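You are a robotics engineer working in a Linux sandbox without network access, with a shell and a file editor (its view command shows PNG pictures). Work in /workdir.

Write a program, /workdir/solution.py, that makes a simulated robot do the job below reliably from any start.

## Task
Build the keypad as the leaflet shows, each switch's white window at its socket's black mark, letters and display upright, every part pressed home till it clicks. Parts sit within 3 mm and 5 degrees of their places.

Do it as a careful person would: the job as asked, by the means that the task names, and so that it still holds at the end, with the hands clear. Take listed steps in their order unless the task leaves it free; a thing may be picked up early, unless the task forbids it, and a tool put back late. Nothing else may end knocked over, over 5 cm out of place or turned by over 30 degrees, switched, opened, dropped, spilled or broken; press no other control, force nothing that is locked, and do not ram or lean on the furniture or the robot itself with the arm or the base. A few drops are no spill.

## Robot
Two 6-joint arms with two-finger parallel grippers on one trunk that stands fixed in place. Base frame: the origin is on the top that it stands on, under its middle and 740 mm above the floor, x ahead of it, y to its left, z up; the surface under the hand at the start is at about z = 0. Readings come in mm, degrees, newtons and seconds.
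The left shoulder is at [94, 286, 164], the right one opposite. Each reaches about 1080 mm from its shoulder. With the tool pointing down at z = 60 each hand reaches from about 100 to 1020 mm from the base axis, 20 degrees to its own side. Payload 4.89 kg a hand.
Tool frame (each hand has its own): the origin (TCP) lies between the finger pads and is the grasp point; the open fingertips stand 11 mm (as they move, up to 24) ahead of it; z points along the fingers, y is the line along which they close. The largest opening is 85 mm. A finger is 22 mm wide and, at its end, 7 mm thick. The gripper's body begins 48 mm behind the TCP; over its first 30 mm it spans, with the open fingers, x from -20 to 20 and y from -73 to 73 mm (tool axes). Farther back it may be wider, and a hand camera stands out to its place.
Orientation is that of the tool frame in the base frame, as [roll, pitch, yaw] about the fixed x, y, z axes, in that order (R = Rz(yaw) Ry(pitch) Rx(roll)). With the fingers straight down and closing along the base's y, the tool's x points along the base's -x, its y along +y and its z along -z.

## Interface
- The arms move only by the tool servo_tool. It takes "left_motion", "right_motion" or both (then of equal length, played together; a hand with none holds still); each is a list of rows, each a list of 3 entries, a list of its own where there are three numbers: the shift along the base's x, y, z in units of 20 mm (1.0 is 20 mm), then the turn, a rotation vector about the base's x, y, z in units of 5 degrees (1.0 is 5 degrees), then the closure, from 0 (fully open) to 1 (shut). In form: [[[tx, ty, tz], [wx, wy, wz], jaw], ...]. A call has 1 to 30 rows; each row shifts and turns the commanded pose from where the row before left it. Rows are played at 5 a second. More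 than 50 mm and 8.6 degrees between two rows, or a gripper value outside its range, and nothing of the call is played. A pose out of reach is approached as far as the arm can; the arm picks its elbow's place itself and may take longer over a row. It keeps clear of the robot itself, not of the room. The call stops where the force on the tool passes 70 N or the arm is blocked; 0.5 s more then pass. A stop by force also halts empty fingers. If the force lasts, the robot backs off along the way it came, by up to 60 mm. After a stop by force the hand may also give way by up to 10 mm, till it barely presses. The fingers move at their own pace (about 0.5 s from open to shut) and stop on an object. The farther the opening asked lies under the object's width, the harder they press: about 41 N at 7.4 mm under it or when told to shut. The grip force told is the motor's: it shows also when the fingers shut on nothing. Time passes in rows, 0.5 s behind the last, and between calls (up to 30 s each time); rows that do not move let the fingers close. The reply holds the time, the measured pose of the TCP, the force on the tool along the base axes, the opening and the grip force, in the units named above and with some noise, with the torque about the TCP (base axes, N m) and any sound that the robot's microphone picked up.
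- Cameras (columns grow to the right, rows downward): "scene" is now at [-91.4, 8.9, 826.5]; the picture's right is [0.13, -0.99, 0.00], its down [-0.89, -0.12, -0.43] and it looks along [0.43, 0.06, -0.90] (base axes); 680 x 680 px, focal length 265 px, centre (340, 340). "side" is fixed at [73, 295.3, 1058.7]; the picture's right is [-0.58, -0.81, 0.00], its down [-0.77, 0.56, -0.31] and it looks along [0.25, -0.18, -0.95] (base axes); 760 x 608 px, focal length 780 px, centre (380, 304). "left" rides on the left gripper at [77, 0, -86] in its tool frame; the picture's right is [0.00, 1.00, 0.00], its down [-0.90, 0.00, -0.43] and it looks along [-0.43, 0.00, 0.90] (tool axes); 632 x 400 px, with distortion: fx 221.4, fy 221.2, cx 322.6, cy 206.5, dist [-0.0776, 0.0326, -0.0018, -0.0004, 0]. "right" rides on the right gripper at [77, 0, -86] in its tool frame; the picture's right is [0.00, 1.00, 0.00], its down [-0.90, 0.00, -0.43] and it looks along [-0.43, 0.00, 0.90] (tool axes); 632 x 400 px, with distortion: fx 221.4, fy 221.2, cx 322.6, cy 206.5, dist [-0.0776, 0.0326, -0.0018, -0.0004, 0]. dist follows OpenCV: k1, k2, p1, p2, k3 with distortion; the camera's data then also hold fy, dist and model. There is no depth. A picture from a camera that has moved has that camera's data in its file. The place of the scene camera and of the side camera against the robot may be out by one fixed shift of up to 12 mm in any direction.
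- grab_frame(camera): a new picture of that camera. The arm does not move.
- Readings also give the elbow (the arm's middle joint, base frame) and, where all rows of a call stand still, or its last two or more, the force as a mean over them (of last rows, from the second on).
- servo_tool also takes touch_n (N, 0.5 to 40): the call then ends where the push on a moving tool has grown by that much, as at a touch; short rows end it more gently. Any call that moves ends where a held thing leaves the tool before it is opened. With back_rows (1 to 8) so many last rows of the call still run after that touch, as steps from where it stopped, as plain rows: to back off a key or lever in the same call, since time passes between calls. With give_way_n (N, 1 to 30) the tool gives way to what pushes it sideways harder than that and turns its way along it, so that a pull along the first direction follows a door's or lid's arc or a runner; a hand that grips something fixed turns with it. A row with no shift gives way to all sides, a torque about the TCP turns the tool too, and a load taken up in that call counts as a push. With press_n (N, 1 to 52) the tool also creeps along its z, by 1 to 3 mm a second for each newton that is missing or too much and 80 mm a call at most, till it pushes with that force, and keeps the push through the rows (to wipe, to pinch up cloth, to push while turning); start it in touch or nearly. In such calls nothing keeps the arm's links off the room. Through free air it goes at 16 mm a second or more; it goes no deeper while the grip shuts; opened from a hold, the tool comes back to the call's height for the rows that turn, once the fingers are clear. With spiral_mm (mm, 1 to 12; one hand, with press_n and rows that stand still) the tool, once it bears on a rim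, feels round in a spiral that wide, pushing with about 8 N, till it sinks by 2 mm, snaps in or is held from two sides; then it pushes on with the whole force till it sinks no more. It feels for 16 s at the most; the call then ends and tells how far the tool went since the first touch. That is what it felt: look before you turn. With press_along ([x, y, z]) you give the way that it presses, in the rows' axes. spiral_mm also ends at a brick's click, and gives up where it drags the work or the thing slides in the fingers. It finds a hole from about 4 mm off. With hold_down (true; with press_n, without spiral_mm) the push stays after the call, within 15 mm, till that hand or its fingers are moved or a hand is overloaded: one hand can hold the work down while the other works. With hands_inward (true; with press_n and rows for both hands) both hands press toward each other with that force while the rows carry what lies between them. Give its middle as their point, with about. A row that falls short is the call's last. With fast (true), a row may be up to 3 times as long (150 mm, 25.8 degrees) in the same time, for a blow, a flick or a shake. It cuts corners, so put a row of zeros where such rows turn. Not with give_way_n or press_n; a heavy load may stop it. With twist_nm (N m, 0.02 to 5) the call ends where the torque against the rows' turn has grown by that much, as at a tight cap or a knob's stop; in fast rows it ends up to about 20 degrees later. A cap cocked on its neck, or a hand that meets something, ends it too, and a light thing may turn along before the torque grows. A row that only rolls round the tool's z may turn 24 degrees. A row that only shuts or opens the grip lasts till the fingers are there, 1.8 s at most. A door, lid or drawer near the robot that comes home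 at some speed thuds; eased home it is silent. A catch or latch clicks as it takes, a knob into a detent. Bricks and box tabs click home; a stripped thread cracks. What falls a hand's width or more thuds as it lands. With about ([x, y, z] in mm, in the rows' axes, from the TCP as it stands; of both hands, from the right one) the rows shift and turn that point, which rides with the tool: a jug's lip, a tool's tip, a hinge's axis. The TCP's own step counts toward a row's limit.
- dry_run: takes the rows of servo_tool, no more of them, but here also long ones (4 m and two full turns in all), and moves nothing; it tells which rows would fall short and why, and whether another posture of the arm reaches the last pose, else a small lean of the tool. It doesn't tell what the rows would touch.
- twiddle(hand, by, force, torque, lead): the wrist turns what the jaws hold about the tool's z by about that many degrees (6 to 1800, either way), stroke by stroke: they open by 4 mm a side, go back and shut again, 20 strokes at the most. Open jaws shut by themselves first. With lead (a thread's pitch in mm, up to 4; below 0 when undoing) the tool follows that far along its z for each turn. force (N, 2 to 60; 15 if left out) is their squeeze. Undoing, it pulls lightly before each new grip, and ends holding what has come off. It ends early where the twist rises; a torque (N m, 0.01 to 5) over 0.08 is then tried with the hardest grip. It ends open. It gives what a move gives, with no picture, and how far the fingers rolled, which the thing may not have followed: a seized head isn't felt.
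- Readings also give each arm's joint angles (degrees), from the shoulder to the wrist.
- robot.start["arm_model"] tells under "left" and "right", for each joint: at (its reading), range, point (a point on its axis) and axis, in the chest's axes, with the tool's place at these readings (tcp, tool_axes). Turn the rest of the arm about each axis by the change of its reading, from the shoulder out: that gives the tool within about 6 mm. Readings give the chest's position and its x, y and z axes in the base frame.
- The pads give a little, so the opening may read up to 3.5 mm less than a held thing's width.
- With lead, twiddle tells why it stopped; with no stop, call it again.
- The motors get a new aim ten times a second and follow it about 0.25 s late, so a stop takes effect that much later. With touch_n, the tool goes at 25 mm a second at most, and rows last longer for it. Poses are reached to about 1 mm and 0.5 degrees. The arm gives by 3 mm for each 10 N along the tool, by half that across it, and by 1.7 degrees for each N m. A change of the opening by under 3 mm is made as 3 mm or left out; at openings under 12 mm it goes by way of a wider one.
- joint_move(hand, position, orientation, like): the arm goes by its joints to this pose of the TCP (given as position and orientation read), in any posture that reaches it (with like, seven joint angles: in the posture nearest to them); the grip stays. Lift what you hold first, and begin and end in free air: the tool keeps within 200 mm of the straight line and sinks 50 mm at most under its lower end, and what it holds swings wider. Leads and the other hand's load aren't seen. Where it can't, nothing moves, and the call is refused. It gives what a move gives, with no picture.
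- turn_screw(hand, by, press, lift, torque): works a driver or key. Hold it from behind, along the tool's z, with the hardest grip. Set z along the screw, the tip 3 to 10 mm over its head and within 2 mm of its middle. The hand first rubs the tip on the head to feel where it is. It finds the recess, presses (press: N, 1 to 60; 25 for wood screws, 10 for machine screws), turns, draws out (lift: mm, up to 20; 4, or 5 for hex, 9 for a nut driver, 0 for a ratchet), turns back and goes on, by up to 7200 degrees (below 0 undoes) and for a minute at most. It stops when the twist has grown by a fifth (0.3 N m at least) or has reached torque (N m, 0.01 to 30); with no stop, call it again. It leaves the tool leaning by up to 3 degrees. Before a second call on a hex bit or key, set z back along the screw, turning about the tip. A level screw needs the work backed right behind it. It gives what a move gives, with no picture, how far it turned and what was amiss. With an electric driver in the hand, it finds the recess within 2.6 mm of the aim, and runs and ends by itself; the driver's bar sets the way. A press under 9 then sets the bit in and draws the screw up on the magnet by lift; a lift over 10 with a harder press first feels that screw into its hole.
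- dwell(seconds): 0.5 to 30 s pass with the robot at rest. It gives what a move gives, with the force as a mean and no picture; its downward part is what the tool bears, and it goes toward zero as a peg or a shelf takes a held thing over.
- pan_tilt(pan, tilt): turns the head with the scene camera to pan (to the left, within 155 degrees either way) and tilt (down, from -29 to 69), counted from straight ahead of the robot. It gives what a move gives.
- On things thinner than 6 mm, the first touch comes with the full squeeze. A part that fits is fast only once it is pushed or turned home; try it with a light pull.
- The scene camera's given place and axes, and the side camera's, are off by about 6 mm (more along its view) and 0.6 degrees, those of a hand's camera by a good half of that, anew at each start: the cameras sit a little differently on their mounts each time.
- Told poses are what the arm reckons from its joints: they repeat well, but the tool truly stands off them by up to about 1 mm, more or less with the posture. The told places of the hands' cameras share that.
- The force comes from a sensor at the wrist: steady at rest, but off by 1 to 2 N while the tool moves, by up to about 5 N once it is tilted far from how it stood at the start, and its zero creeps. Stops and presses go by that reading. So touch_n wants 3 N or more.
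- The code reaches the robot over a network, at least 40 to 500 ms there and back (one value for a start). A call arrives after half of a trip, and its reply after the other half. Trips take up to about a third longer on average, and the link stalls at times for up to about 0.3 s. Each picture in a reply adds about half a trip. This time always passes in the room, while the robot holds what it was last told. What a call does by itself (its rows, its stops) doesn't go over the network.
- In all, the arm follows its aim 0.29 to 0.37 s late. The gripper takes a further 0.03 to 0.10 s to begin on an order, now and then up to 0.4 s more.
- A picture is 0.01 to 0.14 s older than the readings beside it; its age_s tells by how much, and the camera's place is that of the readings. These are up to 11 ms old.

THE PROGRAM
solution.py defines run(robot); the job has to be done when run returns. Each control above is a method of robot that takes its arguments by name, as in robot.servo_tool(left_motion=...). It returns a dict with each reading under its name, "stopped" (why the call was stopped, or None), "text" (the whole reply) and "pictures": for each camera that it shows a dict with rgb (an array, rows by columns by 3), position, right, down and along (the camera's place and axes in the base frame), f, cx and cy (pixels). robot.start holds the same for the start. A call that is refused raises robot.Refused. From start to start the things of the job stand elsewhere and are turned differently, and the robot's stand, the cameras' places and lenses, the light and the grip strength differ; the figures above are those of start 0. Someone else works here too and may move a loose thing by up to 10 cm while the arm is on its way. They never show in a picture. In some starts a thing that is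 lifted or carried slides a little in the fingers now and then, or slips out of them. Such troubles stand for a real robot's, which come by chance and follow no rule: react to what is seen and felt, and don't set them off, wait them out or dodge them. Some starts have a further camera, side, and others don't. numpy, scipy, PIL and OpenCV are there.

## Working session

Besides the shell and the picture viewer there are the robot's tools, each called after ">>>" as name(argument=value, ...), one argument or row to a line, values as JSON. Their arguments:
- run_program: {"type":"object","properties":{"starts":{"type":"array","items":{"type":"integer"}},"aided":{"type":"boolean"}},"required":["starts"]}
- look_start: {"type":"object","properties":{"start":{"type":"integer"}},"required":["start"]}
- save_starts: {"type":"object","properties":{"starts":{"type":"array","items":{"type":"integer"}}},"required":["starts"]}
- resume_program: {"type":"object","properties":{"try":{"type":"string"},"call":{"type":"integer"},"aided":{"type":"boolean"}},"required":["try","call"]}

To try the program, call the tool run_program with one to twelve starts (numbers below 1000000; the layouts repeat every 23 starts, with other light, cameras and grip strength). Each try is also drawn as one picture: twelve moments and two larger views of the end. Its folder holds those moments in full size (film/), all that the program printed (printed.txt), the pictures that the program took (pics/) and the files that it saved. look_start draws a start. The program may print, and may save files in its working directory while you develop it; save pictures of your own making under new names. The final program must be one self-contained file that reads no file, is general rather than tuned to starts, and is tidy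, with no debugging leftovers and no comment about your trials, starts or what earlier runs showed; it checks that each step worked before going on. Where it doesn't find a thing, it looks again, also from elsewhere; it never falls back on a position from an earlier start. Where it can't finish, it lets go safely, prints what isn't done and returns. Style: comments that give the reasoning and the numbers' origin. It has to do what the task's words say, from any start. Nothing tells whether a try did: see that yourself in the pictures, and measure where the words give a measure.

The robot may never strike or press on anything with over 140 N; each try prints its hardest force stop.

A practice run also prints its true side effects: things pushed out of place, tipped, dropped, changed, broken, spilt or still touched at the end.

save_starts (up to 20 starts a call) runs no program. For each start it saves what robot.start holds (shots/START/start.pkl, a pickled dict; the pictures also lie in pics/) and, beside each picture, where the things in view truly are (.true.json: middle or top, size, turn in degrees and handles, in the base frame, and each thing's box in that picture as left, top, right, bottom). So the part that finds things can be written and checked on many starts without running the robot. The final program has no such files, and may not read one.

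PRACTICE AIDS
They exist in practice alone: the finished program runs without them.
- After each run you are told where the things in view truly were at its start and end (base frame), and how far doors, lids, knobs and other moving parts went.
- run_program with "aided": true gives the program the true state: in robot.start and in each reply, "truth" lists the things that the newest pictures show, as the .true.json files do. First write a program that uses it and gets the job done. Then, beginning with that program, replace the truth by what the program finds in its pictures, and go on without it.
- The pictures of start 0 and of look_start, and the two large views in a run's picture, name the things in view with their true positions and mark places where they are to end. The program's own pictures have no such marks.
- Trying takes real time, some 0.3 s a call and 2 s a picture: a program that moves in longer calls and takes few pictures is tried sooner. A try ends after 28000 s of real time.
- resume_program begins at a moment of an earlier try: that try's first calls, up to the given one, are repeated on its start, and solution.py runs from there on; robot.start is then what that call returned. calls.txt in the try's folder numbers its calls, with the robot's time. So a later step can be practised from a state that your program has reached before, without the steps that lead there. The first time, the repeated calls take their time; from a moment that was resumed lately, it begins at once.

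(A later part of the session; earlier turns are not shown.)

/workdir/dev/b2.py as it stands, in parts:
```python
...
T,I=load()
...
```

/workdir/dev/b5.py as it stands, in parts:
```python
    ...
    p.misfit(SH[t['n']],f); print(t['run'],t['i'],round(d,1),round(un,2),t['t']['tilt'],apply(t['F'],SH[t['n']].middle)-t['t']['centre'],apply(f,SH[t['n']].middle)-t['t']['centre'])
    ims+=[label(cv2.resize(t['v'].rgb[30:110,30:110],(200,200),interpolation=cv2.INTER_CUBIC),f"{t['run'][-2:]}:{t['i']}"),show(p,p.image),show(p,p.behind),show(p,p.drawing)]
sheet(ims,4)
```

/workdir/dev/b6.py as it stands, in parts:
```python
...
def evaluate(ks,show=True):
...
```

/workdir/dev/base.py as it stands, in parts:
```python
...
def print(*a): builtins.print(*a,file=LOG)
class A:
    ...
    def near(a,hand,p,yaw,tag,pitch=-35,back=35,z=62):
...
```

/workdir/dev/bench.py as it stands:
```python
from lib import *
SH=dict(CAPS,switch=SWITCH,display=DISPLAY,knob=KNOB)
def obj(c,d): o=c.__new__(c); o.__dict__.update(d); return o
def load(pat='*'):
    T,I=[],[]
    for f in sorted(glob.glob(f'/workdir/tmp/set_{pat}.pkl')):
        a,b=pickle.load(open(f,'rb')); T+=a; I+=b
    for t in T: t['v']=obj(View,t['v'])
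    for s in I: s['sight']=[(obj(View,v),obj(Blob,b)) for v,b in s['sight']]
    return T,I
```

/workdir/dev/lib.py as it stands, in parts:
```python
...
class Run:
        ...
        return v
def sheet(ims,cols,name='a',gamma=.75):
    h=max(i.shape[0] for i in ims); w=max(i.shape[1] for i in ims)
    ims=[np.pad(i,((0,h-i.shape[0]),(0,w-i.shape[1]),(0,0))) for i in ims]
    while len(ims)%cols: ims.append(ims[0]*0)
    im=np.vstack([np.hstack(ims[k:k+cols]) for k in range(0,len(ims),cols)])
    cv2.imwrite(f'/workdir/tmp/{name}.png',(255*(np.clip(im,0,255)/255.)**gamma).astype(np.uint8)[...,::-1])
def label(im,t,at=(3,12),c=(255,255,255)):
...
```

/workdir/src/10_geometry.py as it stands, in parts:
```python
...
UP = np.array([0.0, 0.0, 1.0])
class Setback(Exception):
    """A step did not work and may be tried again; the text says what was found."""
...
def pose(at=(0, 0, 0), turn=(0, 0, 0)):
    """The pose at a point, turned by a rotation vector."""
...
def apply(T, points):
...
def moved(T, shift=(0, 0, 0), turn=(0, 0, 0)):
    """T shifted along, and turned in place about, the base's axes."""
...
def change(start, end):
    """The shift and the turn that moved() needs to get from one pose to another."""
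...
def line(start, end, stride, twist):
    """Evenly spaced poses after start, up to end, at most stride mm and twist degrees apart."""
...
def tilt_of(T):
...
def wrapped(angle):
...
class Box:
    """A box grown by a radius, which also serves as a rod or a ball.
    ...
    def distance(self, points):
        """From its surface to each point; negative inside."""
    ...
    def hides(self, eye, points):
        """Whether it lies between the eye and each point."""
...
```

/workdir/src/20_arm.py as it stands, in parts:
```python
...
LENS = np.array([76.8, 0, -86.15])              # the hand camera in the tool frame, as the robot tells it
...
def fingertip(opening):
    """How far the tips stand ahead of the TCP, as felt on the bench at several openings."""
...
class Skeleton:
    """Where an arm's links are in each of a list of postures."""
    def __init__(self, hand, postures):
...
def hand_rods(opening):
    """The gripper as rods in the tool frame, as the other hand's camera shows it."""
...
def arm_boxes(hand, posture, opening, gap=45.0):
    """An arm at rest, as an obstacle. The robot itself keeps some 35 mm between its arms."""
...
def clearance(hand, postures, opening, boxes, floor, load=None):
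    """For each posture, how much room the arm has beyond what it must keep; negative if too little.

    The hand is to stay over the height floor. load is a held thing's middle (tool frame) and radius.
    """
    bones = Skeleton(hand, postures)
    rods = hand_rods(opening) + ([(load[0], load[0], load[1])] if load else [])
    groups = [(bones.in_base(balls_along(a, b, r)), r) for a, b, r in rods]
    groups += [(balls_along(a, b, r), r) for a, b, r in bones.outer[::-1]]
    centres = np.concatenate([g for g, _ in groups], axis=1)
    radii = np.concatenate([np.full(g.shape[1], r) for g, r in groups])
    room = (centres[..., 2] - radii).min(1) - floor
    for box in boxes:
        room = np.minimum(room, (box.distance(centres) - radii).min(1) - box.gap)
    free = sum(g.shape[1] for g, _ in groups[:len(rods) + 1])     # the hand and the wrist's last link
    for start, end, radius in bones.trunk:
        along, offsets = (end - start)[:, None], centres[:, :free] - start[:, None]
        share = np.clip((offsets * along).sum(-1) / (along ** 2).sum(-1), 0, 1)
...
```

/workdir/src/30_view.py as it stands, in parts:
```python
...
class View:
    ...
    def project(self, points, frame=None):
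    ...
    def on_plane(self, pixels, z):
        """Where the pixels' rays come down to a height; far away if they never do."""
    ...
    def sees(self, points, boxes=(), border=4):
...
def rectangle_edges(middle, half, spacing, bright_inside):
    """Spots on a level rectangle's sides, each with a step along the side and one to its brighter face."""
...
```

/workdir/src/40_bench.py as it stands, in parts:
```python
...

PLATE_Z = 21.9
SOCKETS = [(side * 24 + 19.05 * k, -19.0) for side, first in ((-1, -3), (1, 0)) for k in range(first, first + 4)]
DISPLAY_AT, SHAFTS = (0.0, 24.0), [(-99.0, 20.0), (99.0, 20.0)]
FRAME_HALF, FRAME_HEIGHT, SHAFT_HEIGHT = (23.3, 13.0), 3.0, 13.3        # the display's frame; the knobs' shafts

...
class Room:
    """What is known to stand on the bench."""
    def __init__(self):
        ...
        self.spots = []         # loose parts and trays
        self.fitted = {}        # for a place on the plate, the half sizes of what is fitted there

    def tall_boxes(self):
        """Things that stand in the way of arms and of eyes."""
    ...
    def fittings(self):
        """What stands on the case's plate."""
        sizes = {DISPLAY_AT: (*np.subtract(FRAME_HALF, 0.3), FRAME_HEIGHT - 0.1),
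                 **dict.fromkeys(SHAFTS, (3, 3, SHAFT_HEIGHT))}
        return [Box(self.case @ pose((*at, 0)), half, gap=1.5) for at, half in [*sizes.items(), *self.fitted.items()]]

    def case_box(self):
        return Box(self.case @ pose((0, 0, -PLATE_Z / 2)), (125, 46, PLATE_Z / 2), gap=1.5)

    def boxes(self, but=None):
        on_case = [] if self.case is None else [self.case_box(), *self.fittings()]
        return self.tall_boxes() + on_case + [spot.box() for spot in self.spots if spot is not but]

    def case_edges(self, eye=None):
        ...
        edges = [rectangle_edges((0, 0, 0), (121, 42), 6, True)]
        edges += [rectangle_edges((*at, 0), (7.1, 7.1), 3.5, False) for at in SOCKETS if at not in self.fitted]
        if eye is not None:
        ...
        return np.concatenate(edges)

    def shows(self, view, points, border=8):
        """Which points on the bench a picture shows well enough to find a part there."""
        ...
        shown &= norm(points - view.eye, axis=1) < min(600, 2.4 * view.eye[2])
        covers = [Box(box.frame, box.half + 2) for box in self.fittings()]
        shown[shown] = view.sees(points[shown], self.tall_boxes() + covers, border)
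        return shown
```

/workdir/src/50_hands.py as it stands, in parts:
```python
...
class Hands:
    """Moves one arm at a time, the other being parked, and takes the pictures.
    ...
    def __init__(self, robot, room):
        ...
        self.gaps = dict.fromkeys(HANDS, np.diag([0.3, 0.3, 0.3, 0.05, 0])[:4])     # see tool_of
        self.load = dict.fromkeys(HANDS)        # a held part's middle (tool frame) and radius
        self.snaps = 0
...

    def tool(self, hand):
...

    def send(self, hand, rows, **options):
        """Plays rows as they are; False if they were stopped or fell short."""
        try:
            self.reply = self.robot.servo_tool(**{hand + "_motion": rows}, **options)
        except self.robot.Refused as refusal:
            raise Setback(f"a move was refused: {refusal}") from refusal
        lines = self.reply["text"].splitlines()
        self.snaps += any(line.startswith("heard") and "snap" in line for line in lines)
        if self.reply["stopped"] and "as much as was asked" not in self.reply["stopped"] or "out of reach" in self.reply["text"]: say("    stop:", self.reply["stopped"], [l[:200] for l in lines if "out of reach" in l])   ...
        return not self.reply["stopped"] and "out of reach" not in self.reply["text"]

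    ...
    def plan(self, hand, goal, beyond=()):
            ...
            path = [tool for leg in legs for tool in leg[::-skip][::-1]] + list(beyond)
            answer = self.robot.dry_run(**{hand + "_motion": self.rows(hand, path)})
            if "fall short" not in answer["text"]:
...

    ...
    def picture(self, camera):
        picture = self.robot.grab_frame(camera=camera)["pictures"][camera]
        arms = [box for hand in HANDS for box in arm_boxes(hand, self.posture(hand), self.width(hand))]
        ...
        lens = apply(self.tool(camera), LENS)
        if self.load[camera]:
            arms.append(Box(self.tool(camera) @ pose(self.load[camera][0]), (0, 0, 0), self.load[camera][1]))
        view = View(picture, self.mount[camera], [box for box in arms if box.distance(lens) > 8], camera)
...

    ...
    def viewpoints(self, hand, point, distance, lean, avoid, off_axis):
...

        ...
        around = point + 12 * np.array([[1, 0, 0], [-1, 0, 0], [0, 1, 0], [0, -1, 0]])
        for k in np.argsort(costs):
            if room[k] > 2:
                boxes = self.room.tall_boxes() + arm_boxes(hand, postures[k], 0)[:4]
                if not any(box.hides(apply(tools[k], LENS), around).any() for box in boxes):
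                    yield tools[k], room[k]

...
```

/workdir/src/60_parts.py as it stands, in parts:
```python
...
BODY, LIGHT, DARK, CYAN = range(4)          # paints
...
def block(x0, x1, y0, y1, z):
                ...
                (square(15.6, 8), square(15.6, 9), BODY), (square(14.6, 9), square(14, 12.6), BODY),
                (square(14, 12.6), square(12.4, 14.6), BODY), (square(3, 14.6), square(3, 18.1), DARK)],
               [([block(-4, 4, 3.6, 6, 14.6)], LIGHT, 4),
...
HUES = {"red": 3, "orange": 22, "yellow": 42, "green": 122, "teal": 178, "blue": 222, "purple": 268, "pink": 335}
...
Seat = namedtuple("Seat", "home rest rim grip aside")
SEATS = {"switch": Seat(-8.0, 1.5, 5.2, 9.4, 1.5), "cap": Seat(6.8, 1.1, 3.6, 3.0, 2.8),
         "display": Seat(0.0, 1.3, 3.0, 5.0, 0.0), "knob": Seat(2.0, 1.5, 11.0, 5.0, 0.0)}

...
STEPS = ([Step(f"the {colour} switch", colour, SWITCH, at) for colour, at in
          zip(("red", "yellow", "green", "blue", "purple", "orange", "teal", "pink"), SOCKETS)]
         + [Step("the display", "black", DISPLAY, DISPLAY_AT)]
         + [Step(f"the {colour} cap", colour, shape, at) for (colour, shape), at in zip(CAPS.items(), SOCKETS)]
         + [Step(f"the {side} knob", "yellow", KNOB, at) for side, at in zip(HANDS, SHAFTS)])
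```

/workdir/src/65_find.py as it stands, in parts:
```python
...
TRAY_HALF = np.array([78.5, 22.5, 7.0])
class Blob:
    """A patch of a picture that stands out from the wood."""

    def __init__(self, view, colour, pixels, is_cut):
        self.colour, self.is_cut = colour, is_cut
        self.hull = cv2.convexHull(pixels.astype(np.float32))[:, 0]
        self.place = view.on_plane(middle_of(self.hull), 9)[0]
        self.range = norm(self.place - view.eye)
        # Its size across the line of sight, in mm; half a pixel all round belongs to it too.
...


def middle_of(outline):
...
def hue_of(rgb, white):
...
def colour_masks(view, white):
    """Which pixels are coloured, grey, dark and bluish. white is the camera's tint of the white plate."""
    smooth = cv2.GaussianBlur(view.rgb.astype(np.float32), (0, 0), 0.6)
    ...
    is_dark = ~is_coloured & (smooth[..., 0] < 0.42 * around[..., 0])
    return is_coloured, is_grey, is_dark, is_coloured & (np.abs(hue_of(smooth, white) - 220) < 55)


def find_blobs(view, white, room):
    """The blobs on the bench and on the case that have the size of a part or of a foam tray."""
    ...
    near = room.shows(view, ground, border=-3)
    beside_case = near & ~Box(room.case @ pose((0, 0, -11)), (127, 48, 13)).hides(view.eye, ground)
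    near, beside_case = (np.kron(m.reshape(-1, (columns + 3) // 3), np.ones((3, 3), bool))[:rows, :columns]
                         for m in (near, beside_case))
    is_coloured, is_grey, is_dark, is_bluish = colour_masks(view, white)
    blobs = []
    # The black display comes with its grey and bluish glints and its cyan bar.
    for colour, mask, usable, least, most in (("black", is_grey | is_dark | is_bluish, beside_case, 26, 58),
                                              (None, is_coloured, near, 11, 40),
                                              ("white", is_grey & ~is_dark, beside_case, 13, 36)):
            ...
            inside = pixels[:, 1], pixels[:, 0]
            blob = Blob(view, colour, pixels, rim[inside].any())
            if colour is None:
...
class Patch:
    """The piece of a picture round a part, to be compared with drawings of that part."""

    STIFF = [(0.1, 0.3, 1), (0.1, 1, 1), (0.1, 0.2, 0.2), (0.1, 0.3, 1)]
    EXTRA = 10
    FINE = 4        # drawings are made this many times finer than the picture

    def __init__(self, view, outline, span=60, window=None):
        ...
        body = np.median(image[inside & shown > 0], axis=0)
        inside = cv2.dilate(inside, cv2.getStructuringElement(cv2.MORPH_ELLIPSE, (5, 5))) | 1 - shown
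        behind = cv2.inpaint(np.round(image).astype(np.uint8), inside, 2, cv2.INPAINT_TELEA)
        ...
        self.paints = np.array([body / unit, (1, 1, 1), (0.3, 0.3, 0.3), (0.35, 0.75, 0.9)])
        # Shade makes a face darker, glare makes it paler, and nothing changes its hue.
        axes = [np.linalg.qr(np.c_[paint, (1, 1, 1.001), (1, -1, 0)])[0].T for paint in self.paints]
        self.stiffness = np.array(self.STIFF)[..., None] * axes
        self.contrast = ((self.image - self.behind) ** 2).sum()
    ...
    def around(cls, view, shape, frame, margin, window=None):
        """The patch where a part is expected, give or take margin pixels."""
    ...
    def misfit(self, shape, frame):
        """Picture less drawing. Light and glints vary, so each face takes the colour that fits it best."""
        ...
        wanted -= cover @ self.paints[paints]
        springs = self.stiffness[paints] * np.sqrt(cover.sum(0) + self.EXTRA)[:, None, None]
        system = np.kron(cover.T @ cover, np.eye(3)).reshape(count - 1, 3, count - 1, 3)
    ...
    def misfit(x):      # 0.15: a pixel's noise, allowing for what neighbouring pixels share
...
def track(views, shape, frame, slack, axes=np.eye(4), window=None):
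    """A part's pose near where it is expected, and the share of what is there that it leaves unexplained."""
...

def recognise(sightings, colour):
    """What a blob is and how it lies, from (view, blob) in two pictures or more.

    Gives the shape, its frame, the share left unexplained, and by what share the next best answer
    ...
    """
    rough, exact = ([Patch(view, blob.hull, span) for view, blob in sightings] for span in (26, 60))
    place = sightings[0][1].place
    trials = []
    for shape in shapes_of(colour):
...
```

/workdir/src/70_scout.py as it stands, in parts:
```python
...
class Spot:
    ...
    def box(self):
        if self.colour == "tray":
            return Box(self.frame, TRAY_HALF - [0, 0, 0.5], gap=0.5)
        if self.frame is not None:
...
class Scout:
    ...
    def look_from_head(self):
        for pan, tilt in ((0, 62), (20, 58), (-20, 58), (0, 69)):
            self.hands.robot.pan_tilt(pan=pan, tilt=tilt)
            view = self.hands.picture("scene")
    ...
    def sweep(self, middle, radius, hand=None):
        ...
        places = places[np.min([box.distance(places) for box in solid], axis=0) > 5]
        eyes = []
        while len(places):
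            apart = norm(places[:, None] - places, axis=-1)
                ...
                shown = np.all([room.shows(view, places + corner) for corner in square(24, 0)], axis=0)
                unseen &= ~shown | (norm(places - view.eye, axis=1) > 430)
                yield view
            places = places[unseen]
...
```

View /workdir/tmp/a.png

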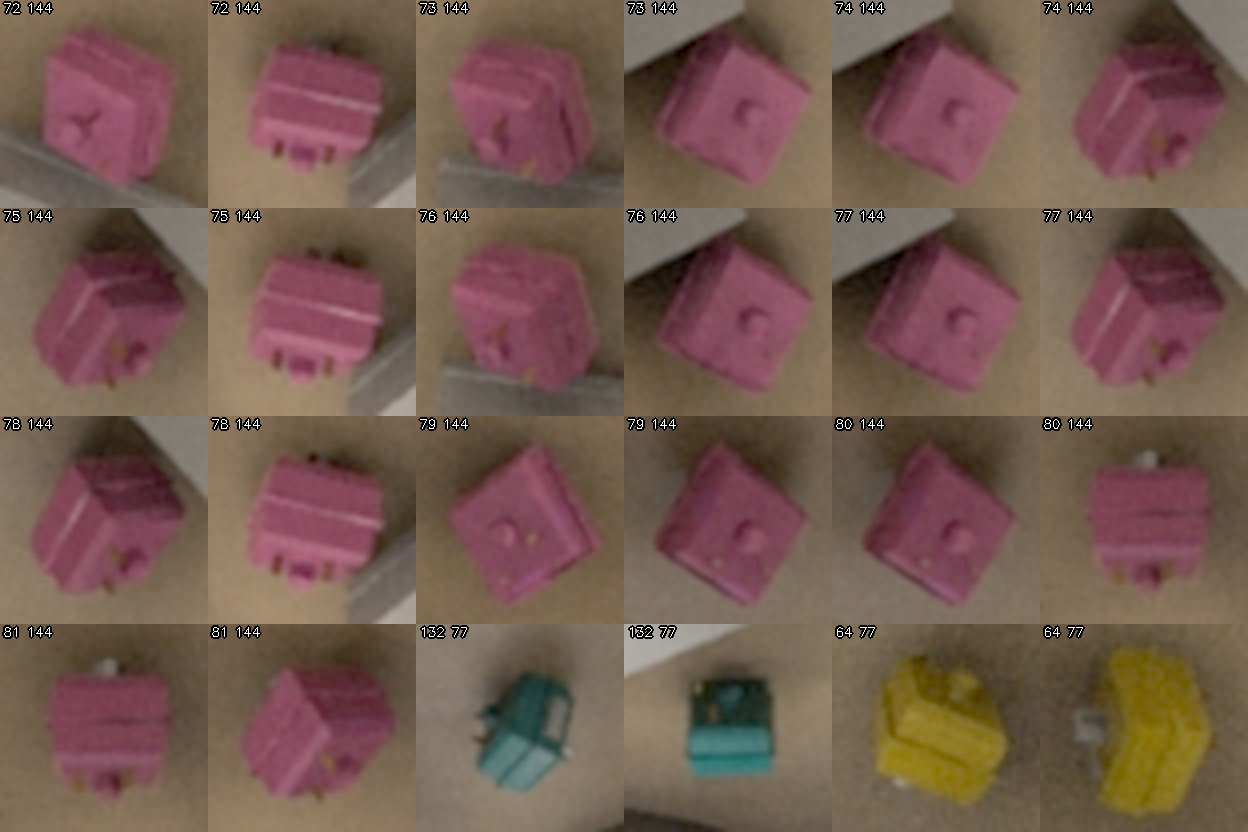

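```bash
cd /workdir/dev; sed -i 's/(square(3, 14.6), square(3, 18.1), DARK)/(square(3, 14.6), square(3, 18.1), LIGHT)/' ../src/60_parts.py
sed -i 's/cv2.MORPH_ELLIPSE, (5, 5))) | 1 - shown/cv2.MORPH_ELLIPSE, (self.DIL,) * 2)) | 1 - shown/; s/^    EXTRA = 10/    EXTRA = 10\n    DIL = 5/' ../src/65_find.py
cat > x.py <<'E'
from b6 import *
ks=[k for k,s in enumerate(I) if s['t']['tilt']>10 or k%8==1]
for st,ex,dil in (([(0.1, 0.3, 1), (0.1, 1, 1), (0.1, 0.2, 0.2), (0.1, 0.3, 1)],10,5),([(0.1, 0.3, 1), (0.1, 1, 1), (0.1, 0.2, 0.2), (0.1, 0.3, 1)],10,9),([(0.1, 0.3, 1), (0.1, 3, 3), (0.1, 0.2, 0.2), (0.1, 0.3, 1)],10,5),([(0.05, 0.15, 1), (0.2, 2, 2), (0.1, 0.2, 0.2), (0.1, 0.3, 1)],3,5)):
    Patch.STIFF,Patch.EXTRA,Patch.DIL=st,ex,dil; print(st,ex,dil); R=evaluate(ks,False); print('   upright leads',np.sort([r[7] for r in R if r[4]<10])[:12])
E
OMP_NUM_THREADS=1 python x.py
```

```text
[(0.1, 0.3, 1), (0.1, 1, 1), (0.1, 0.2, 0.2), (0.1, 0.3, 1)] 10 5
41 wrong 0 low lead 6 un [0.05 0.13 0.14] tipped leads [0.01 0.14 0.18 0.19 0.24 0.26 0.26 0.31 0.34 0.34 0.36 0.38 0.48 0.73 0.8  2.1  2.64 2.84 3.44 3.49 4.79 4.95 6.75]
   upright leads [0.21 0.28 0.29 0.86 1.   1.24 1.82 2.58 2.76 3.13 3.17 3.46]
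[(0.1, 0.3, 1), (0.1, 1, 1), (0.1, 0.2, 0.2), (0.1, 0.3, 1)] 10 9
41 wrong 5 low lead 5 un [0.05 0.14 0.21] tipped leads [0.01 0.24 0.26 0.45 0.47 0.66 0.7  0.7  0.81 0.86 0.93 1.45 2.05 2.64 2.72 3.68 4.56 5.17]
   upright leads [0.09 0.12 0.16 0.87 1.   1.24 1.56 1.85 2.05 2.07 2.26 2.66]
[(0.1, 0.3, 1), (0.1, 3, 3), (0.1, 0.2, 0.2), (0.1, 0.3, 1)] 10 5
41 wrong 0 low lead 4 un [0.05 0.12 0.13] tipped leads [0.12 0.22 0.28 0.28 0.32 0.34 0.36 0.37 0.4  0.42 0.59 0.62 0.74 0.93 1.09 1.91 2.7  3.15 3.36 3.42 4.65 4.97 6.36]
   upright leads [0.2  0.22 0.29 0.85 1.   1.28 1.72 2.66 2.8  3.03 3.19 3.47]
[(0.05, 0.15, 1), (0.2, 2, 2), (0.1, 0.2, 0.2), (0.1, 0.3, 1)] 3 5
41 wrong 1 low lead 2 un [0.04 0.12 0.12] tipped leads [0.01 0.31 0.34 0.34 0.41 0.45 0.52 0.53 0.62 0.66 0.68 0.8  0.91 1.02 1.86 2.81 3.16 3.18 3.57 4.28 4.65 5.13]
   upright leads [0.23 0.25 0.33 0.86 1.   1.33 1.73 2.56 2.98 3.03 3.18 3.31]
```

```bash
cd /workdir/dev; python - <<'E'
def sub(f,a,b):
    s=open(f).read(); assert s.count(a)==1,(f,a,s.count(a)); open(f,'w').write(s.replace(a,b))
sub('../src/65_find.py','''    STIFF = [(0.1, 0.3, 1), (0.1, 1, 1), (0.1, 0.2, 0.2), (0.1, 0.3, 1)]
    EXTRA = 10
    DIL = 5
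''','''    # For each paint, how much a face resists getting darker, paler and changed in hue: shade and
    # glare do the first two, and nothing the third. Thin dark letters blur into their ground.
    STIFFNESS = np.array([(0.07, 0.2, 1), (0.15, 3, 3), (0.1, 0.2, 0.2), (0.1, 0.3, 1)])
''')
sub('../src/65_find.py','(self.DIL,) * 2','(5, 5)')
sub('../src/65_find.py','''        # Shade makes a face darker, glare makes it paler, and nothing changes its hue.
''','')
sub('../src/65_find.py','np.array(self.STIFF)[..., None]','self.STIFFNESS[..., None]')
sub('../src/65_find.py','cover.sum(0) + self.EXTRA','cover.sum(0) + 5')
E
cat > b8.py <<'E'
from b2 import *
G=collections.defaultdict(list)
for t in T:
    if t['kind']=='hold': G[t['run'],t['grp']].append(t)
rows=[]
for (run,g),ts in G.items():
    sh=SH[ts[0]['n']]; P=[]
    for t in ts:
        v=t['v']; half=v.width/2-1; w=v.project(apply(v.tool,block(-40,40,-half,half,fingertip(2*half))))
        f,un=S.track([v],sh,t['F'],(1.5,1,0,0,0,0),v.tool,w); m=apply(t['F'],sh.middle)
        P.append((apply(inv(v.tool)@f,sh.middle),un,v.tool[:3,:3].T@(t['t']['centre']-m) if t['t'] else np.full(3,np.nan),t['t']['tilt']-tilt_of(t['F']) if t['t'] else np.nan,v.width))
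    for t,p in list(zip(ts,P))[1:]: rows.append((norm(p[0]-P[0][0]),p[1]-P[0][1],run[-7:],t['i'],t['n'],(p[0]-P[0][0])[:2],round(P[0][1],2),round(p[1],2),p[2]-P[0][2],round(P[0][3]),round(p[3]) if p[3]==p[3] else None,P[0][4],p[4]))
print(len(rows),np.percentile([r[0] for r in rows],[50,90,97]),np.percentile([r[1] for r in rows],[50,90,97]))
for r in sorted(rows,key=lambda r:-r[0])[:14]: print(*r[2:])
print()
for r in sorted(rows,key=lambda r:-r[1])[:5]: print(*r[2:])
print()
for r in rows:
    if norm(r[8])>2 or r[10] is None or abs(r[10]-r[9])>3: print(*r[2:])
E
python b8.py
```

```text
Traceback (most recent call last):
  File "/workdir/dev/b8.py", line 12, in <module>
    for t,p in list(zip(ts,P))[1:]: rows.append((norm(p[0]-P[0][0]),p[1]-P[0][1],run[-7:],t['i'],t['n'],(p[0]-P[0][0])[:2],round(P[0][1],2),round(p[1],2),p[2]-P[0][2],round(P[0][3]),round(p[3]) if p[3]==p[3] else None,P[0][4],p[4]))
                                                                                                                                                                       ~~~~~^^^^^^^^^
ValueError: cannot convert float NaN to integer
```

```bash
cd /workdir/dev; sed -i 's/round(P\[0\]\[3\]),round(p\[3\]) if p\[3\]==p\[3\] else None/np.round(P[0][3]),np.round(p[3])/; s/r\[10\] is None or //' b8.py; python b8.py
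```

```text
351 [0.25 0.84 1.36] [-0.01  0.02  0.07]
start79 48 switch [ 5.28 -1.56] 0.35 0.05 [ 0.33 -0.48  2.79] -2.0 -28.0 16.3 14.4
start71 61 switch [-5.04  1.55] 0.02 0.49 [-0.07  0.47 -0.17] -0.0 1.0 14.4 14.4
start82 41 switch [0.92 4.55] 0.13 0.03 [-0.14  0.56  0.2 ] 10.0 11.0 13.6 13.6
start83 47 switch [-2.47 -1.26] 0.11 0.04 [ 0.61 -0.76  0.81] -0.0 1.0 14.3 14.3
start80 34 switch [-1.93  1.05] 0.02 0.03 [-0.68 -0.99 -0.46] -0.0 -0.0 14.4 14.4
start79 47 switch [-0.66 -2.06] 0.35 0.05 [ 0.53 -0.08  0.13] -2.0 -2.0 16.3 16.3
start49 35 switch [ 2.08 -0.06] 0.04 0.05 [0.96 0.18 0.03] 1.0 -0.0 14.5 14.5
start83 40 switch [-1.45  1.01] 0.05 0.05 [-0.07  0.12  0.04] -0.0 1.0 14.3 14.3
start70 152 switch [ 1.49 -0.49] 0.18 0.07 [ 0.29 -0.16  0.54] 107.0 179.0 14.1 14.1
start49 77 switch [-1.53 -0.17] 0.05 0.03 [ 0.04 -0.49  0.47] 1.0 -0.0 14.5 14.5
start51 78 switch [1.4  0.18] 0.03 0.04 [ 0.96 -0.43  0.15] 1.0 1.0 14.3 14.3
start70 144 switch [0.4  1.24] 0.21 0.02 [ 0.02 -0.39 -0.38] 106.0 106.0 16.3 16.3
start78 102 switch [ 1.08 -0.56] 0.06 0.05 [ 0.07 -0.47 -0.37] -0.0 1.0 14.4 14.4
start49 113 white [-1.13  0.41] 0.02 0.05 [ 0.58  0.48 -0.09] -0.0 -0.0 17.2 17.2

start71 61 switch [-5.04  1.55] 0.02 0.49 [-0.07  0.47 -0.17] -0.0 1.0 14.4 14.4
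start78 137 yellow [-0.97  0.36] 0.03 0.28 [ 0.72  1.1  -0.04] -0.0 -0.0 17.2 17.2
start70 86 switch [0.14 0.22] 0.03 0.26 [ 0.63 -0.83  0.86] 1.0 2.0 15.6 15.6
start46 137 yellow [-0.36  0.08] 0.02 0.16 [ 0.28  0.97 -0.4 ] -0.0 -0.0 17.2 17.2
start46 61 switch [-0.   -0.13] 0.02 0.14 [-0.55 -0.59  0.06] 1.0 1.0 14.4 14.4

start46 116 blue [-0.05 -0.07] 0.03 0.04 [1.25 1.82 0.16] -0.0 -0.0 17.2 17.2
start70 106 switch [ 0.13 -0.11] 0.02 0.03 [-1.93 -1.05 -0.52] 1.0 1.0 14.4 14.4
start70 152 switch [ 1.49 -0.49] 0.18 0.07 [ 0.29 -0.16  0.54] 107.0 179.0 14.1 14.1
start79 48 switch [ 5.28 -1.56] 0.35 0.05 [ 0.33 -0.48  2.79] -2.0 -28.0 16.3 14.4
```

```bash
cd /workdir/dev; cat > x.py <<'E'
from b2 import *
ims=[]
def show(p,a):
    im=np.zeros((p.size.prod(),3)); im[p.shown]=a; return cv2.resize(np.clip(im.reshape(*p.size[::-1],3)*220,0,255).astype(np.uint8),(150,150),interpolation=cv2.INTER_NEAREST)
want=[('71',59),('71',61),('83',46),('83',47),('80',32),('80',34),('49',33),('49',35),('78',137),('70',86),('83',39),('83',40)]
for t in T:
    if (t['run'][-2:],t['i']) in want and t['kind']=='hold':
        v=t['v']; sh=SH[t['n']]; half=v.width/2-1; w=v.project(apply(v.tool,block(-40,40,-half,half,fingertip(2*half))))
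        f,un=S.track([v],sh,t['F'],(1.5,1,0,0,0,0),v.tool,w); p=S.track.debug[0]; p.misfit(sh,f)
        ims+=[label(cv2.resize(v.rgb[30:110,30:110],(150,150),interpolation=cv2.INTER_CUBIC),f"{t['run'][-2:]}:{t['i']}"),show(p,p.image),show(p,p.behind),label(show(p,p.drawing),f"{v.tool[:3,:3].T@change(t['F'],f)[0]}"[:12])]
sheet(ims,8)
E
python x.py
```

```text
(no output)
```

View /workdir/tmp/a.png

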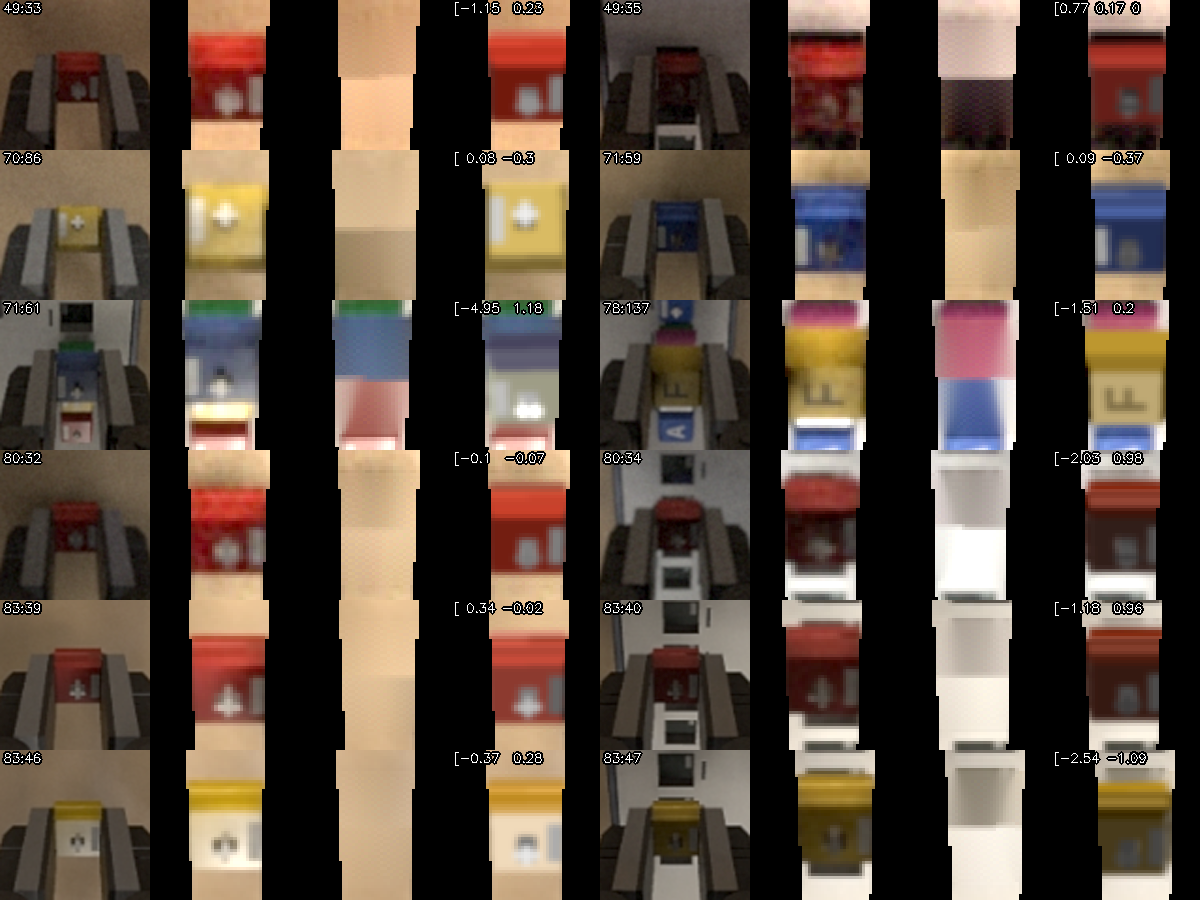

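```bash
cd /workdir/dev; cat > b8.py <<'E'
from b2 import *
from multiprocessing import Pool
G=collections.defaultdict(list)
for t in T:
    if t['kind']=='hold': G[t['run'],t['grp']].append(t)
def slide(v,sh,F):
    half=v.width/2-1; w=v.project(apply(v.tool,block(-40,40,-half,half,fingertip(2*half))))
    p=Patch.around(v,sh,F,4,w); xs=np.arange(-5,5.1,.5)
    c=np.array([(p.misfit(sh,moved(F,x*v.tool[:3,0]))**2).sum() for x in xs])/p.contrast
    return xs[c.argmin()],c[np.abs(xs)<1.1].min()/c.min(),c.min()
def one(key):
    ts=G[key]; sh=SH[ts[0]['n']]; out=[]
    if any(t['t'] and abs(t['t']['tilt']-tilt_of(t['F']))>4 for t in ts): return []
    for j,t in enumerate(ts):
        v=t['v']; F=moved(t['F'],.5*v.tool[:3,0])
        out.append((key[0][-2:],t['i'],t['n'],j,[slide(v,sh,moved(F,d*v.tool[:3,0])) for d in (0,2,-2,3.5,-3.5)]))
    return out
with Pool(2) as p: R=sum(p.map(one,list(G)),[])
A=np.array([r[4] for r in R]); J=np.array([r[3] for r in R])
print(len(R),'x',np.percentile(A[:,0,0],[1,10,50,90,99]),'ratio',np.sort(A[:,0,1])[-10:],'un',np.percentile(A[:,0,2],[50,90,99,100]))
for th in (1.15,1.3,1.5,2): print(th,[(A[J==1,k,1]>th).mean().round(2) for k in range(5)],[(A[J>=2,k,1]>th).mean().round(2) for k in range(5)])
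for r in sorted(R,key=lambda r:-r[4][0][1])[:8]: print(r[:4],np.array(r[4][0]))
E
OMP_NUM_THREADS=1 python b8.py
```

```text
499 x [-3.  -1.5 -0.5  0.   2.5] ratio [1.66 1.66 1.77 1.89 1.94 1.96 1.98 2.1  2.15 3.07] un [0.04 0.13 0.26 0.33]
1.15 [np.float64(0.09), np.float64(0.94), np.float64(0.52), np.float64(0.94), np.float64(0.94)] [np.float64(0.12), np.float64(0.8), np.float64(0.33), np.float64(0.8), np.float64(0.82)]
1.3 [np.float64(0.06), np.float64(0.9), np.float64(0.41), np.float64(0.92), np.float64(0.92)] [np.float64(0.07), np.float64(0.71), np.float64(0.26), np.float64(0.76), np.float64(0.73)]
1.5 [np.float64(0.04), np.float64(0.84), np.float64(0.33), np.float64(0.91), np.float64(0.91)] [np.float64(0.03), np.float64(0.55), np.float64(0.2), np.float64(0.69), np.float64(0.6)]
2 [np.float64(0.01), np.float64(0.7), np.float64(0.14), np.float64(0.84), np.float64(0.81)] [np.float64(0.01), np.float64(0.34), np.float64(0.09), np.float64(0.52), np.float64(0.45)]
('49', 142, 'green', 3) [-1.5   3.07  0.02]
('70', 53, 'switch', 1) [3.   2.15 0.2 ]
('78', 150, 'red', 1) [-2.    2.1   0.02]
('71', 61, 'switch', 2) [-5.    1.98  0.3 ]
('49', 33, 'switch', 1) [-1.5   1.96  0.02]
('49', 48, 'switch', 1) [4.   1.94 0.12]
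('51', 131, 'green', 1) [-1.5   1.89  0.02]
('73', 225, 'knob', 1) [-1.5   1.77  0.01]
```

```bash
cd /workdir
python - <<'E'
def sub(f,a,b):
    f='src/'+f; s=open(f).read(); assert s.count(a)==1,(f,a,s.count(a)); open(f,'w').write(s.replace(a,b))
# ---- sizes
sub('40_bench.py','PLATE_Z = 21.9','PLATE_Z = 22.3')
sub('40_bench.py','(23.3, 13.0), 3.0, 13.3 ','(23.3, 13.0), 3.0, 13.0 ')
sub('60_parts.py','''SEATS = {"switch": Seat(-8.0, 1.5, 5.2, 9.4, 1.5), "cap": Seat(6.8, 1.1, 3.6, 3.0, 2.8),
         "display": Seat(0.0, 1.3, 3.0, 5.0, 0.0), "knob": Seat(2.0, 1.5, 11.0, 5.0, 0.0)}''',
'''# A switch is held by its flange (8 to 9 mm up), as the tapered housing above rolls out of the pads.
SEATS = {"switch": Seat(-8.0, 1.2, 4.8, 7.4, 1.5), "cap": Seat(6.3, 1.2, 3.7, 3.0, 2.8),
         "display": Seat(0.0, 1.0, 2.7, 5.0, 0.0), "knob": Seat(2.7, 1.2, 10.3, 5.0, 0.0)}''')
# ---- load
sub('20_arm.py','''    The hand is to stay over the height floor. load is a held thing's middle (tool frame) and radius.
    """
    bones = Skeleton(hand, postures)
    rods = hand_rods(opening) + ([(load[0], load[0], load[1])] if load else [])''','''    The hand is to stay over the height floor. load is the middle of a held part, in the tool frame.
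    """
    bones = Skeleton(hand, postures)
    rods = hand_rods(opening) + ([] if load is None else [(load, load, 14)])''')
sub('50_hands.py',"# a held part's middle (tool frame) and radius","# a held part's middle, in the tool frame")
sub('50_hands.py','''        if self.load[camera]:
            arms.append(Box(self.tool(camera) @ pose(self.load[camera][0]), (0, 0, 0), self.load[camera][1]))''',
'''        if self.load[camera] is not None:
            arms.append(Box(self.tool(camera) @ pose(self.load[camera]), (8, 0, 0), 15))''')
# ---- every reply is listened to
sub('50_hands.py','''    def send(self, hand, rows, **options):
        """Plays rows as they are; False if they were stopped or fell short."""
        try:
            self.reply = self.robot.servo_tool(**{hand + "_motion": rows}, **options)
        except self.robot.Refused as refusal:
            raise Setback(f"a move was refused: {refusal}") from refusal
        lines = self.reply["text"].splitlines()
        self.snaps += any(line.startswith("heard") and "snap" in line for line in lines)
''','''    def call(self, control, **arguments):
        """Uses one of the robot's controls, and listens for a part that snaps home."""
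        try:
            reply = getattr(self.robot, control)(**arguments)
        except self.robot.Refused as refusal:
            raise Setback(f"{control} was refused: {refusal}") from refusal
        self.snaps += any(line.startswith("heard") and "snap" in line for line in reply["text"].splitlines())
        return reply

    def send(self, hand, rows, **options):
        """Plays rows as they are; False if they were stopped or fell short."""
        self.reply = self.call("servo_tool", **{hand + "_motion": rows}, **options)
        lines = self.reply["text"].splitlines()  # dev
''')
sub('50_hands.py','self.robot.dry_run(**{','self.call("dry_run", **{')
sub('50_hands.py','self.robot.grab_frame(camera=camera)','self.call("grab_frame", camera=camera)')
sub('70_scout.py','self.hands.robot.pan_tilt(pan=pan, tilt=tilt)','self.hands.call("pan_tilt", pan=pan, tilt=tilt)')
sub('70_scout.py','return Box(self.frame, TRAY_HALF - [0, 0, 0.5], gap=0.5)','return Box(self.frame, TRAY_HALF - [0, 0, 2], gap=0.5)     # fingertips may come down on its top')

# ---- what is fitted, with its colour
sub('40_bench.py','''        self.fitted = {}        # for a place on the plate, the half sizes of what is fitted there''','''        self.fitted = []        # the steps that are done''')
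sub('40_bench.py','''        """What stands on the case's plate."""
        sizes = {DISPLAY_AT: (*np.subtract(FRAME_HALF, 0.3), FRAME_HEIGHT - 0.1),
                 **dict.fromkeys(SHAFTS, (3, 3, SHAFT_HEIGHT))}
        return [Box(self.case @ pose((*at, 0)), half, gap=1.5) for at, half in [*sizes.items(), *self.fitted.items()]]
''','''        """What stands on the case's plate."""
        sizes = {DISPLAY_AT: (*np.subtract(FRAME_HALF, 0.3), FRAME_HEIGHT - 0.1),
                 **dict.fromkeys(SHAFTS, (3, 3, SHAFT_HEIGHT))}
        return ([Box(self.case @ pose((*at, 0)), half, gap=1.5) for at, half in sizes.items()]
                + [self.fitted_box(step) for step in self.fitted])

    def home(self, step):
        return self.case @ pose((*step.at, SEATS[step.shape.kind].home))

    def fitted_box(self, step, margin=0):
        return Box(self.home(step) @ pose(step.shape.middle), step.shape.half + margin, gap=1.5)
''')
sub('40_bench.py','''        edges += [rectangle_edges((*at, 0), (7.1, 7.1), 3.5, False) for at in SOCKETS if at not in self.fitted]''',
'''        edges += [rectangle_edges((*at, 0), (7.1, 7.1), 3.5, False) for at in SOCKETS[len(self.fitted):]]''')
sub('40_bench.py','''        covers = [Box(box.frame, box.half + 2) for box in self.fittings()]
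        shown[shown] = view.sees(points[shown], self.tall_boxes() + covers, border)
''','''        shown[shown] = view.sees(points[shown], self.tall_boxes(), border)
''')

# ---- blobs on the case
sub('65_find.py','''    def __init__(self, view, colour, pixels, is_cut):
        self.colour, self.is_cut = colour, is_cut
        self.hull = cv2.convexHull(pixels.astype(np.float32))[:, 0]
        self.place = view.on_plane(middle_of(self.hull), 9)[0]
''','''    def __init__(self, view, room, colour, pixels, is_cut):
        self.colour, self.is_cut = colour, is_cut
        self.hull = cv2.convexHull(pixels.astype(np.float32))[:, 0]
        self.place = view.on_plane(middle_of(self.hull), 9)[0]      # a part's middle is some 9 mm up
        if room.case_box().hides(view.eye, self.place[None])[0]:
            self.place = view.on_plane(middle_of(self.hull), PLATE_Z + 9)[0]
''')
sub('65_find.py','''    """Which pixels are coloured, grey, dark and bluish. white is the camera's tint of the white plate."""''',
'''    """Which pixels are coloured, grey and dark, and their hues. white is the camera's tint of the white plate."""''')
sub('65_find.py','''    return is_coloured, is_grey, is_dark, is_coloured & (np.abs(hue_of(smooth, white) - 220) < 55)
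''','''    return is_coloured, is_grey, is_dark, hue_of(smooth, white)


def silhouette(view, points):
    """The pixels that a convex thing with these corners covers."""
    outline = cv2.convexHull(np.round(view.project(points)).astype(np.int32))
    return cv2.fillConvexPoly(np.zeros(view.rgb.shape[:2], np.uint8), outline, 1) > 0


def colour_share(view, white, colour, points):
    """How much of a part with these corners has its colour in a picture."""
    is_coloured, _, is_dark, hues = colour_masks(view, white)
    fits = (is_coloured & (np.abs(wrapped(hues - HUES[colour])) < 18) if colour in HUES
            else ~is_coloured & (is_dark == (colour == "black")))
    inside = silhouette(view, points)
    return fits[inside].sum() / max(inside.sum(), 1)


def without_fitted(view, room, is_coloured, hues):
    """The coloured pixels less the fitted parts' own, so that a part dropped among them still shows."""
    loose, covered = is_coloured.copy(), np.zeros_like(is_coloured)
    for step in room.fitted:
        box = room.fitted_box(step, margin=2.5)
        corners = apply(box.frame, box.half * list(itertools.product((-1, 1), repeat=3)))
        if view.sees(corners, border=-20).any():
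            cover = silhouette(view, corners)
            own = 205 if step.colour == "black" else HUES.get(step.colour, 42)      # the cyan bar; yellow under white
            loose &= ~cover | (np.abs(wrapped(hues - own)) > 32)
            covered |= cover
    # Where two colours meet, a fringe of a third is left.
    return loose & (~covered | (cv2.morphologyEx(loose.astype(np.uint8), cv2.MORPH_OPEN, np.ones((5, 5))) > 0))
''')
sub('65_find.py','''    beside_case = near & ~Box(room.case @ pose((0, 0, -11)), (127, 48, 13)).hides(view.eye, ground)
''','''    beside_case = near.copy()
    for box in (room.case_box(), *room.fittings()):
        beside_case[beside_case] = ~Box(box.frame, box.half + 2).hides(view.eye, ground[beside_case])
''')
sub('65_find.py','''    is_coloured, is_grey, is_dark, is_bluish = colour_masks(view, white)
''','''    is_coloured, is_grey, is_dark, hues = colour_masks(view, white)
    is_bluish = is_coloured & (np.abs(hues - 220) < 55)
''')
sub('65_find.py','(None, is_coloured, near, 11, 40)','(None, without_fitted(view, room, is_coloured, hues), near, 11, 40)')
sub('65_find.py','blob = Blob(view, colour, pixels, rim[inside].any())','blob = Blob(view, room, colour, pixels, rim[inside].any())')
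sub('65_find.py','''    """What a blob is and how it lies, from (view, blob) in two pictures or more.
''','''    """What a thing is and how it lies, from (view, its outline there) in two pictures or more.
''')
sub('65_find.py','def recognise(sightings, colour):','def recognise(sightings, colour, place):')
sub('65_find.py','''[Patch(view, blob.hull, span) for view, blob in sightings] for span in (26, 60))
    place = sightings[0][1].place
''','''[Patch(view, outline, span) for view, outline in sightings] for span in (26, 60))
''')
E
grep -n "fitted" src/*.py dev/wrap.py
```

```text
src/40_bench.py:93:        self.fitted = []        # the steps that are done
src/40_bench.py:109:                + [self.fitted_box(step) for step in self.fitted])
src/40_bench.py:114:    def fitted_box(self, step, margin=0):
src/40_bench.py:127:        edges += [rectangle_edges((*at, 0), (7.1, 7.1), 3.5, False) for at in SOCKETS[len(self.fitted):]]
src/50_hands.py:198:        set forward along its axis. Both are fitted to all pictures so far; the first rows of gaps
src/60_parts.py:117:# shift toward the case's +x, which keeps the 22 mm wide fingers off the neighbour fitted before.
src/65_find.py:67:def without_fitted(view, room, is_coloured, hues):
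src/65_find.py:68:    """The coloured pixels less the fitted parts' own, so that a part dropped among them still shows."""
src/65_find.py:70:    for step in room.fitted:
src/65_find.py:71:        box = room.fitted_box(step, margin=2.5)
src/65_find.py:97:                                              (None, without_fitted(view, room, is_coloured, hues), near, 11, 40),
src/80_grasp.py:8:Grasp = namedtuple("Grasp", "hand hold width rest")     # rest: the pose to set it down in; None if it can be fitted
src/80_grasp.py:41:    """Holds in which to move a part that cannot be fitted as it lies, each with a resting pose and a cost.
src/90_job.py:48:        raise DeadEnd(f"{step.name} could not be fitted")
src/90_job.py:286:        room.fitted[step.at] = step.shape.half * [1, 1, 2] + [0, 0, SEATS[step.shape.kind].home]
src/90_job.py:307:    print(f"Not fitted: {', '.join(left)}." if left else "The keypad is built; every part clicked home.")
dev/wrap.py:11:    d['case'] = self.room.case; d['fitted'] = dict(self.room.fitted)
```

```bash
cd /workdir; python - <<'E'
def sub(f,a,b):
    f='src/'+f; s=open(f).read(); assert s.count(a)==1,(f,a,s.count(a)); open(f,'w').write(s.replace(a,b))
sub('65_find.py','''        if room.case_box().hides(view.eye, self.place[None])[0]:
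            self.place = view.on_plane(middle_of(self.hull), PLATE_Z + 9)[0]
''','''        if room.case_box().hides(view.eye, self.place[None])[0]:
            self.place = view.on_plane(middle_of(self.hull), PLATE_Z + 9)[0]
        elif room.case_box().hides(view.eye, self.place[None] - 8 * UP)[0]:
            self.is_cut = True
''')
sub('50_hands.py','''        for k in np.argsort(costs):
            if room[k] > 2:
                boxes = self.room.tall_boxes() + arm_boxes(hand, postures[k], 0)[:4]
                if not any(box.hides(apply(tools[k], LENS), around).any() for box in boxes):
''','''        lenses = np.array([apply(tool, LENS) for tool in tools])
        for box in self.room.boxes():       # neighbours may hide its foot; what lies under the point does not
            if box.distance(point) < 80 and not box.hides(point + 50 * UP, point[None] - 20 * UP)[0]:
                costs += 60 * sum(box.hides(foot, lenses) for foot in around - 5 * UP)
        for k in np.argsort(costs):
            if room[k] > 2:
                boxes = self.room.tall_boxes() + arm_boxes(hand, postures[k], 0)[:4]
                if not any(box.hides(lenses[k], around).any() for box in boxes):
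''')
sub('70_scout.py','''        eyes = []
        while len(places):''','''        places[room.case_box().distance(places) < 0, 2] += PLATE_Z
        eyes = []
        while len(places):''')
sub('70_scout.py','''                unseen &= ~shown | (norm(places - view.eye, axis=1) > 430)
''','''                shown &= ~room.case_box().hides(view.eye, places)
                unseen &= ~shown | (norm(places - view.eye, axis=1) > 430)
''')
E
cd dev; python - <<'E'
import re
s=open('wrap.py').read(); open('wrap.py','w').write(s.replace("d['fitted'] = dict(self.room.fitted)","d['fitted'] = len(self.room.fitted)"))
s=open('lib.py').read()
s=s.replace("def sheet(","""def room_of(r,v):
    room=Room(); room.case=v.case; room.bench=r.d['bench']; room.leaflet=r.d['leaflet']
    if isinstance(v.fitted,int): room.fitted=STEPS[:v.fitted]
    else: room.fitted=STEPS[:len(v.fitted)+sum(h[2]>15 and a in SOCKETS for a,h in v.fitted.items())]
    return room
def sheet(""")
open('lib.py','w').write(s)
E
cat > x.py <<'E'
from lib import *
import collections
out=collections.defaultdict(list); false=collections.Counter(); n=0
for d in sorted(glob.glob('../runs/019*')+glob.glob('../runs/020*')):
    r=Run(d.split('/')[-1]); last=None
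    for l in open(d+'/log.txt'):
        s=l.split()
        if s and s[0]=='pic': i=int(s[1])
        if s and s[0]=='case': last=i
        if s and s[0]=='after':
            row=[]
            for k in (i,last):
                v=r[k]; room=room_of(r,v); room.case=r[i].case; step=STEPS[len(room.fitted)]
                row.append(colour_share(v,r.d['white'][v.hand],step.colour,apply(room.home(step),step.shape.corners[step.shape.corners[:,2]>-SEATS[step.shape.kind].home])))
            out[step.name].append(row)
    for i in range(30,r.n,3):
        v=r[i]; room=room_of(r,v)
        if not v.hand or not v.truth: continue
        n+=1
        for b in find_blobs(v,r.d['white'][v.hand],room):
            if b.place[2]>20 and not b.is_cut and not any(norm(t['centre']-b.place)<14 and t['centre'][2]>20 and norm(np.array(t['centre'][:2])-room.home(STEPS[min(18,len(room.fitted))])[:2,3])<8 for t in v.truth):
                false[b.colour]+=1; print(d[-2:],i,len(room.fitted),b.colour,apply(inv(room.case),b.place).round(),round(b.narrow),round(b.long),round(b.range))
for k,a in out.items(): a=np.array(a); print(k,'present',np.sort(a[:,0])[:4],'absent',np.sort(a[:,1])[-3:])
print(n,false)
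E
python x.py 2>&1 | tail -70
```

```text
Traceback (most recent call last):
  File "/workdir/dev/x.py", line 13, in <module>
    v=r[k]; room=room_of(r,v); room.case=r[i].case; step=STEPS[len(room.fitted)]
                                                         ~~~~~^^^^^^^^^^^^^^^^^^
IndexError: list index out of range
```

```bash
cd /workdir/dev; sed -i 's/h\[2\]>15 and a in SOCKETS/h[2]>17.5 and a in SOCKETS and h[0]>8.5/' lib.py; python - <<'E'
from lib import *
r=Run('019_start46'); print(r[r.n-1].fitted)
E
python x.py 2>&1 | tail -70
```

```text
{(-81.15, -19.0): array([ 9.  ,  9.  , 18.92]), (-62.1, -19.0): array([ 9.  ,  9.  , 18.92]), (-43.05, -19.0): array([ 9.  ,  9.  , 18.92]), (-24.0, -19.0): array([ 9.  ,  9.  , 18.92]), (24.0, -19.0): array([ 9.  ,  9.  , 18.92]), (43.05, -19.0): array([ 9.  ,  9.  , 18.92]), (62.1, -19.0): array([ 9.  ,  9.  , 18.92]), (81.15, -19.0): array([ 9.  ,  9.  , 18.92]), (0.0, 24.0): array([20., 10., 12.]), (-99.0, 20.0): array([10.9 , 10.9 , 18.02]), (99.0, 20.0): array([10.9 , 10.9 , 18.02])}
Traceback (most recent call last):
  File "/workdir/dev/x.py", line 13, in <module>
    v=r[k]; room=room_of(r,v); room.case=r[i].case; step=STEPS[len(room.fitted)]
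                                                         ~~~~~^^^^^^^^^^^^^^^^^^
IndexError: list index out of range
```

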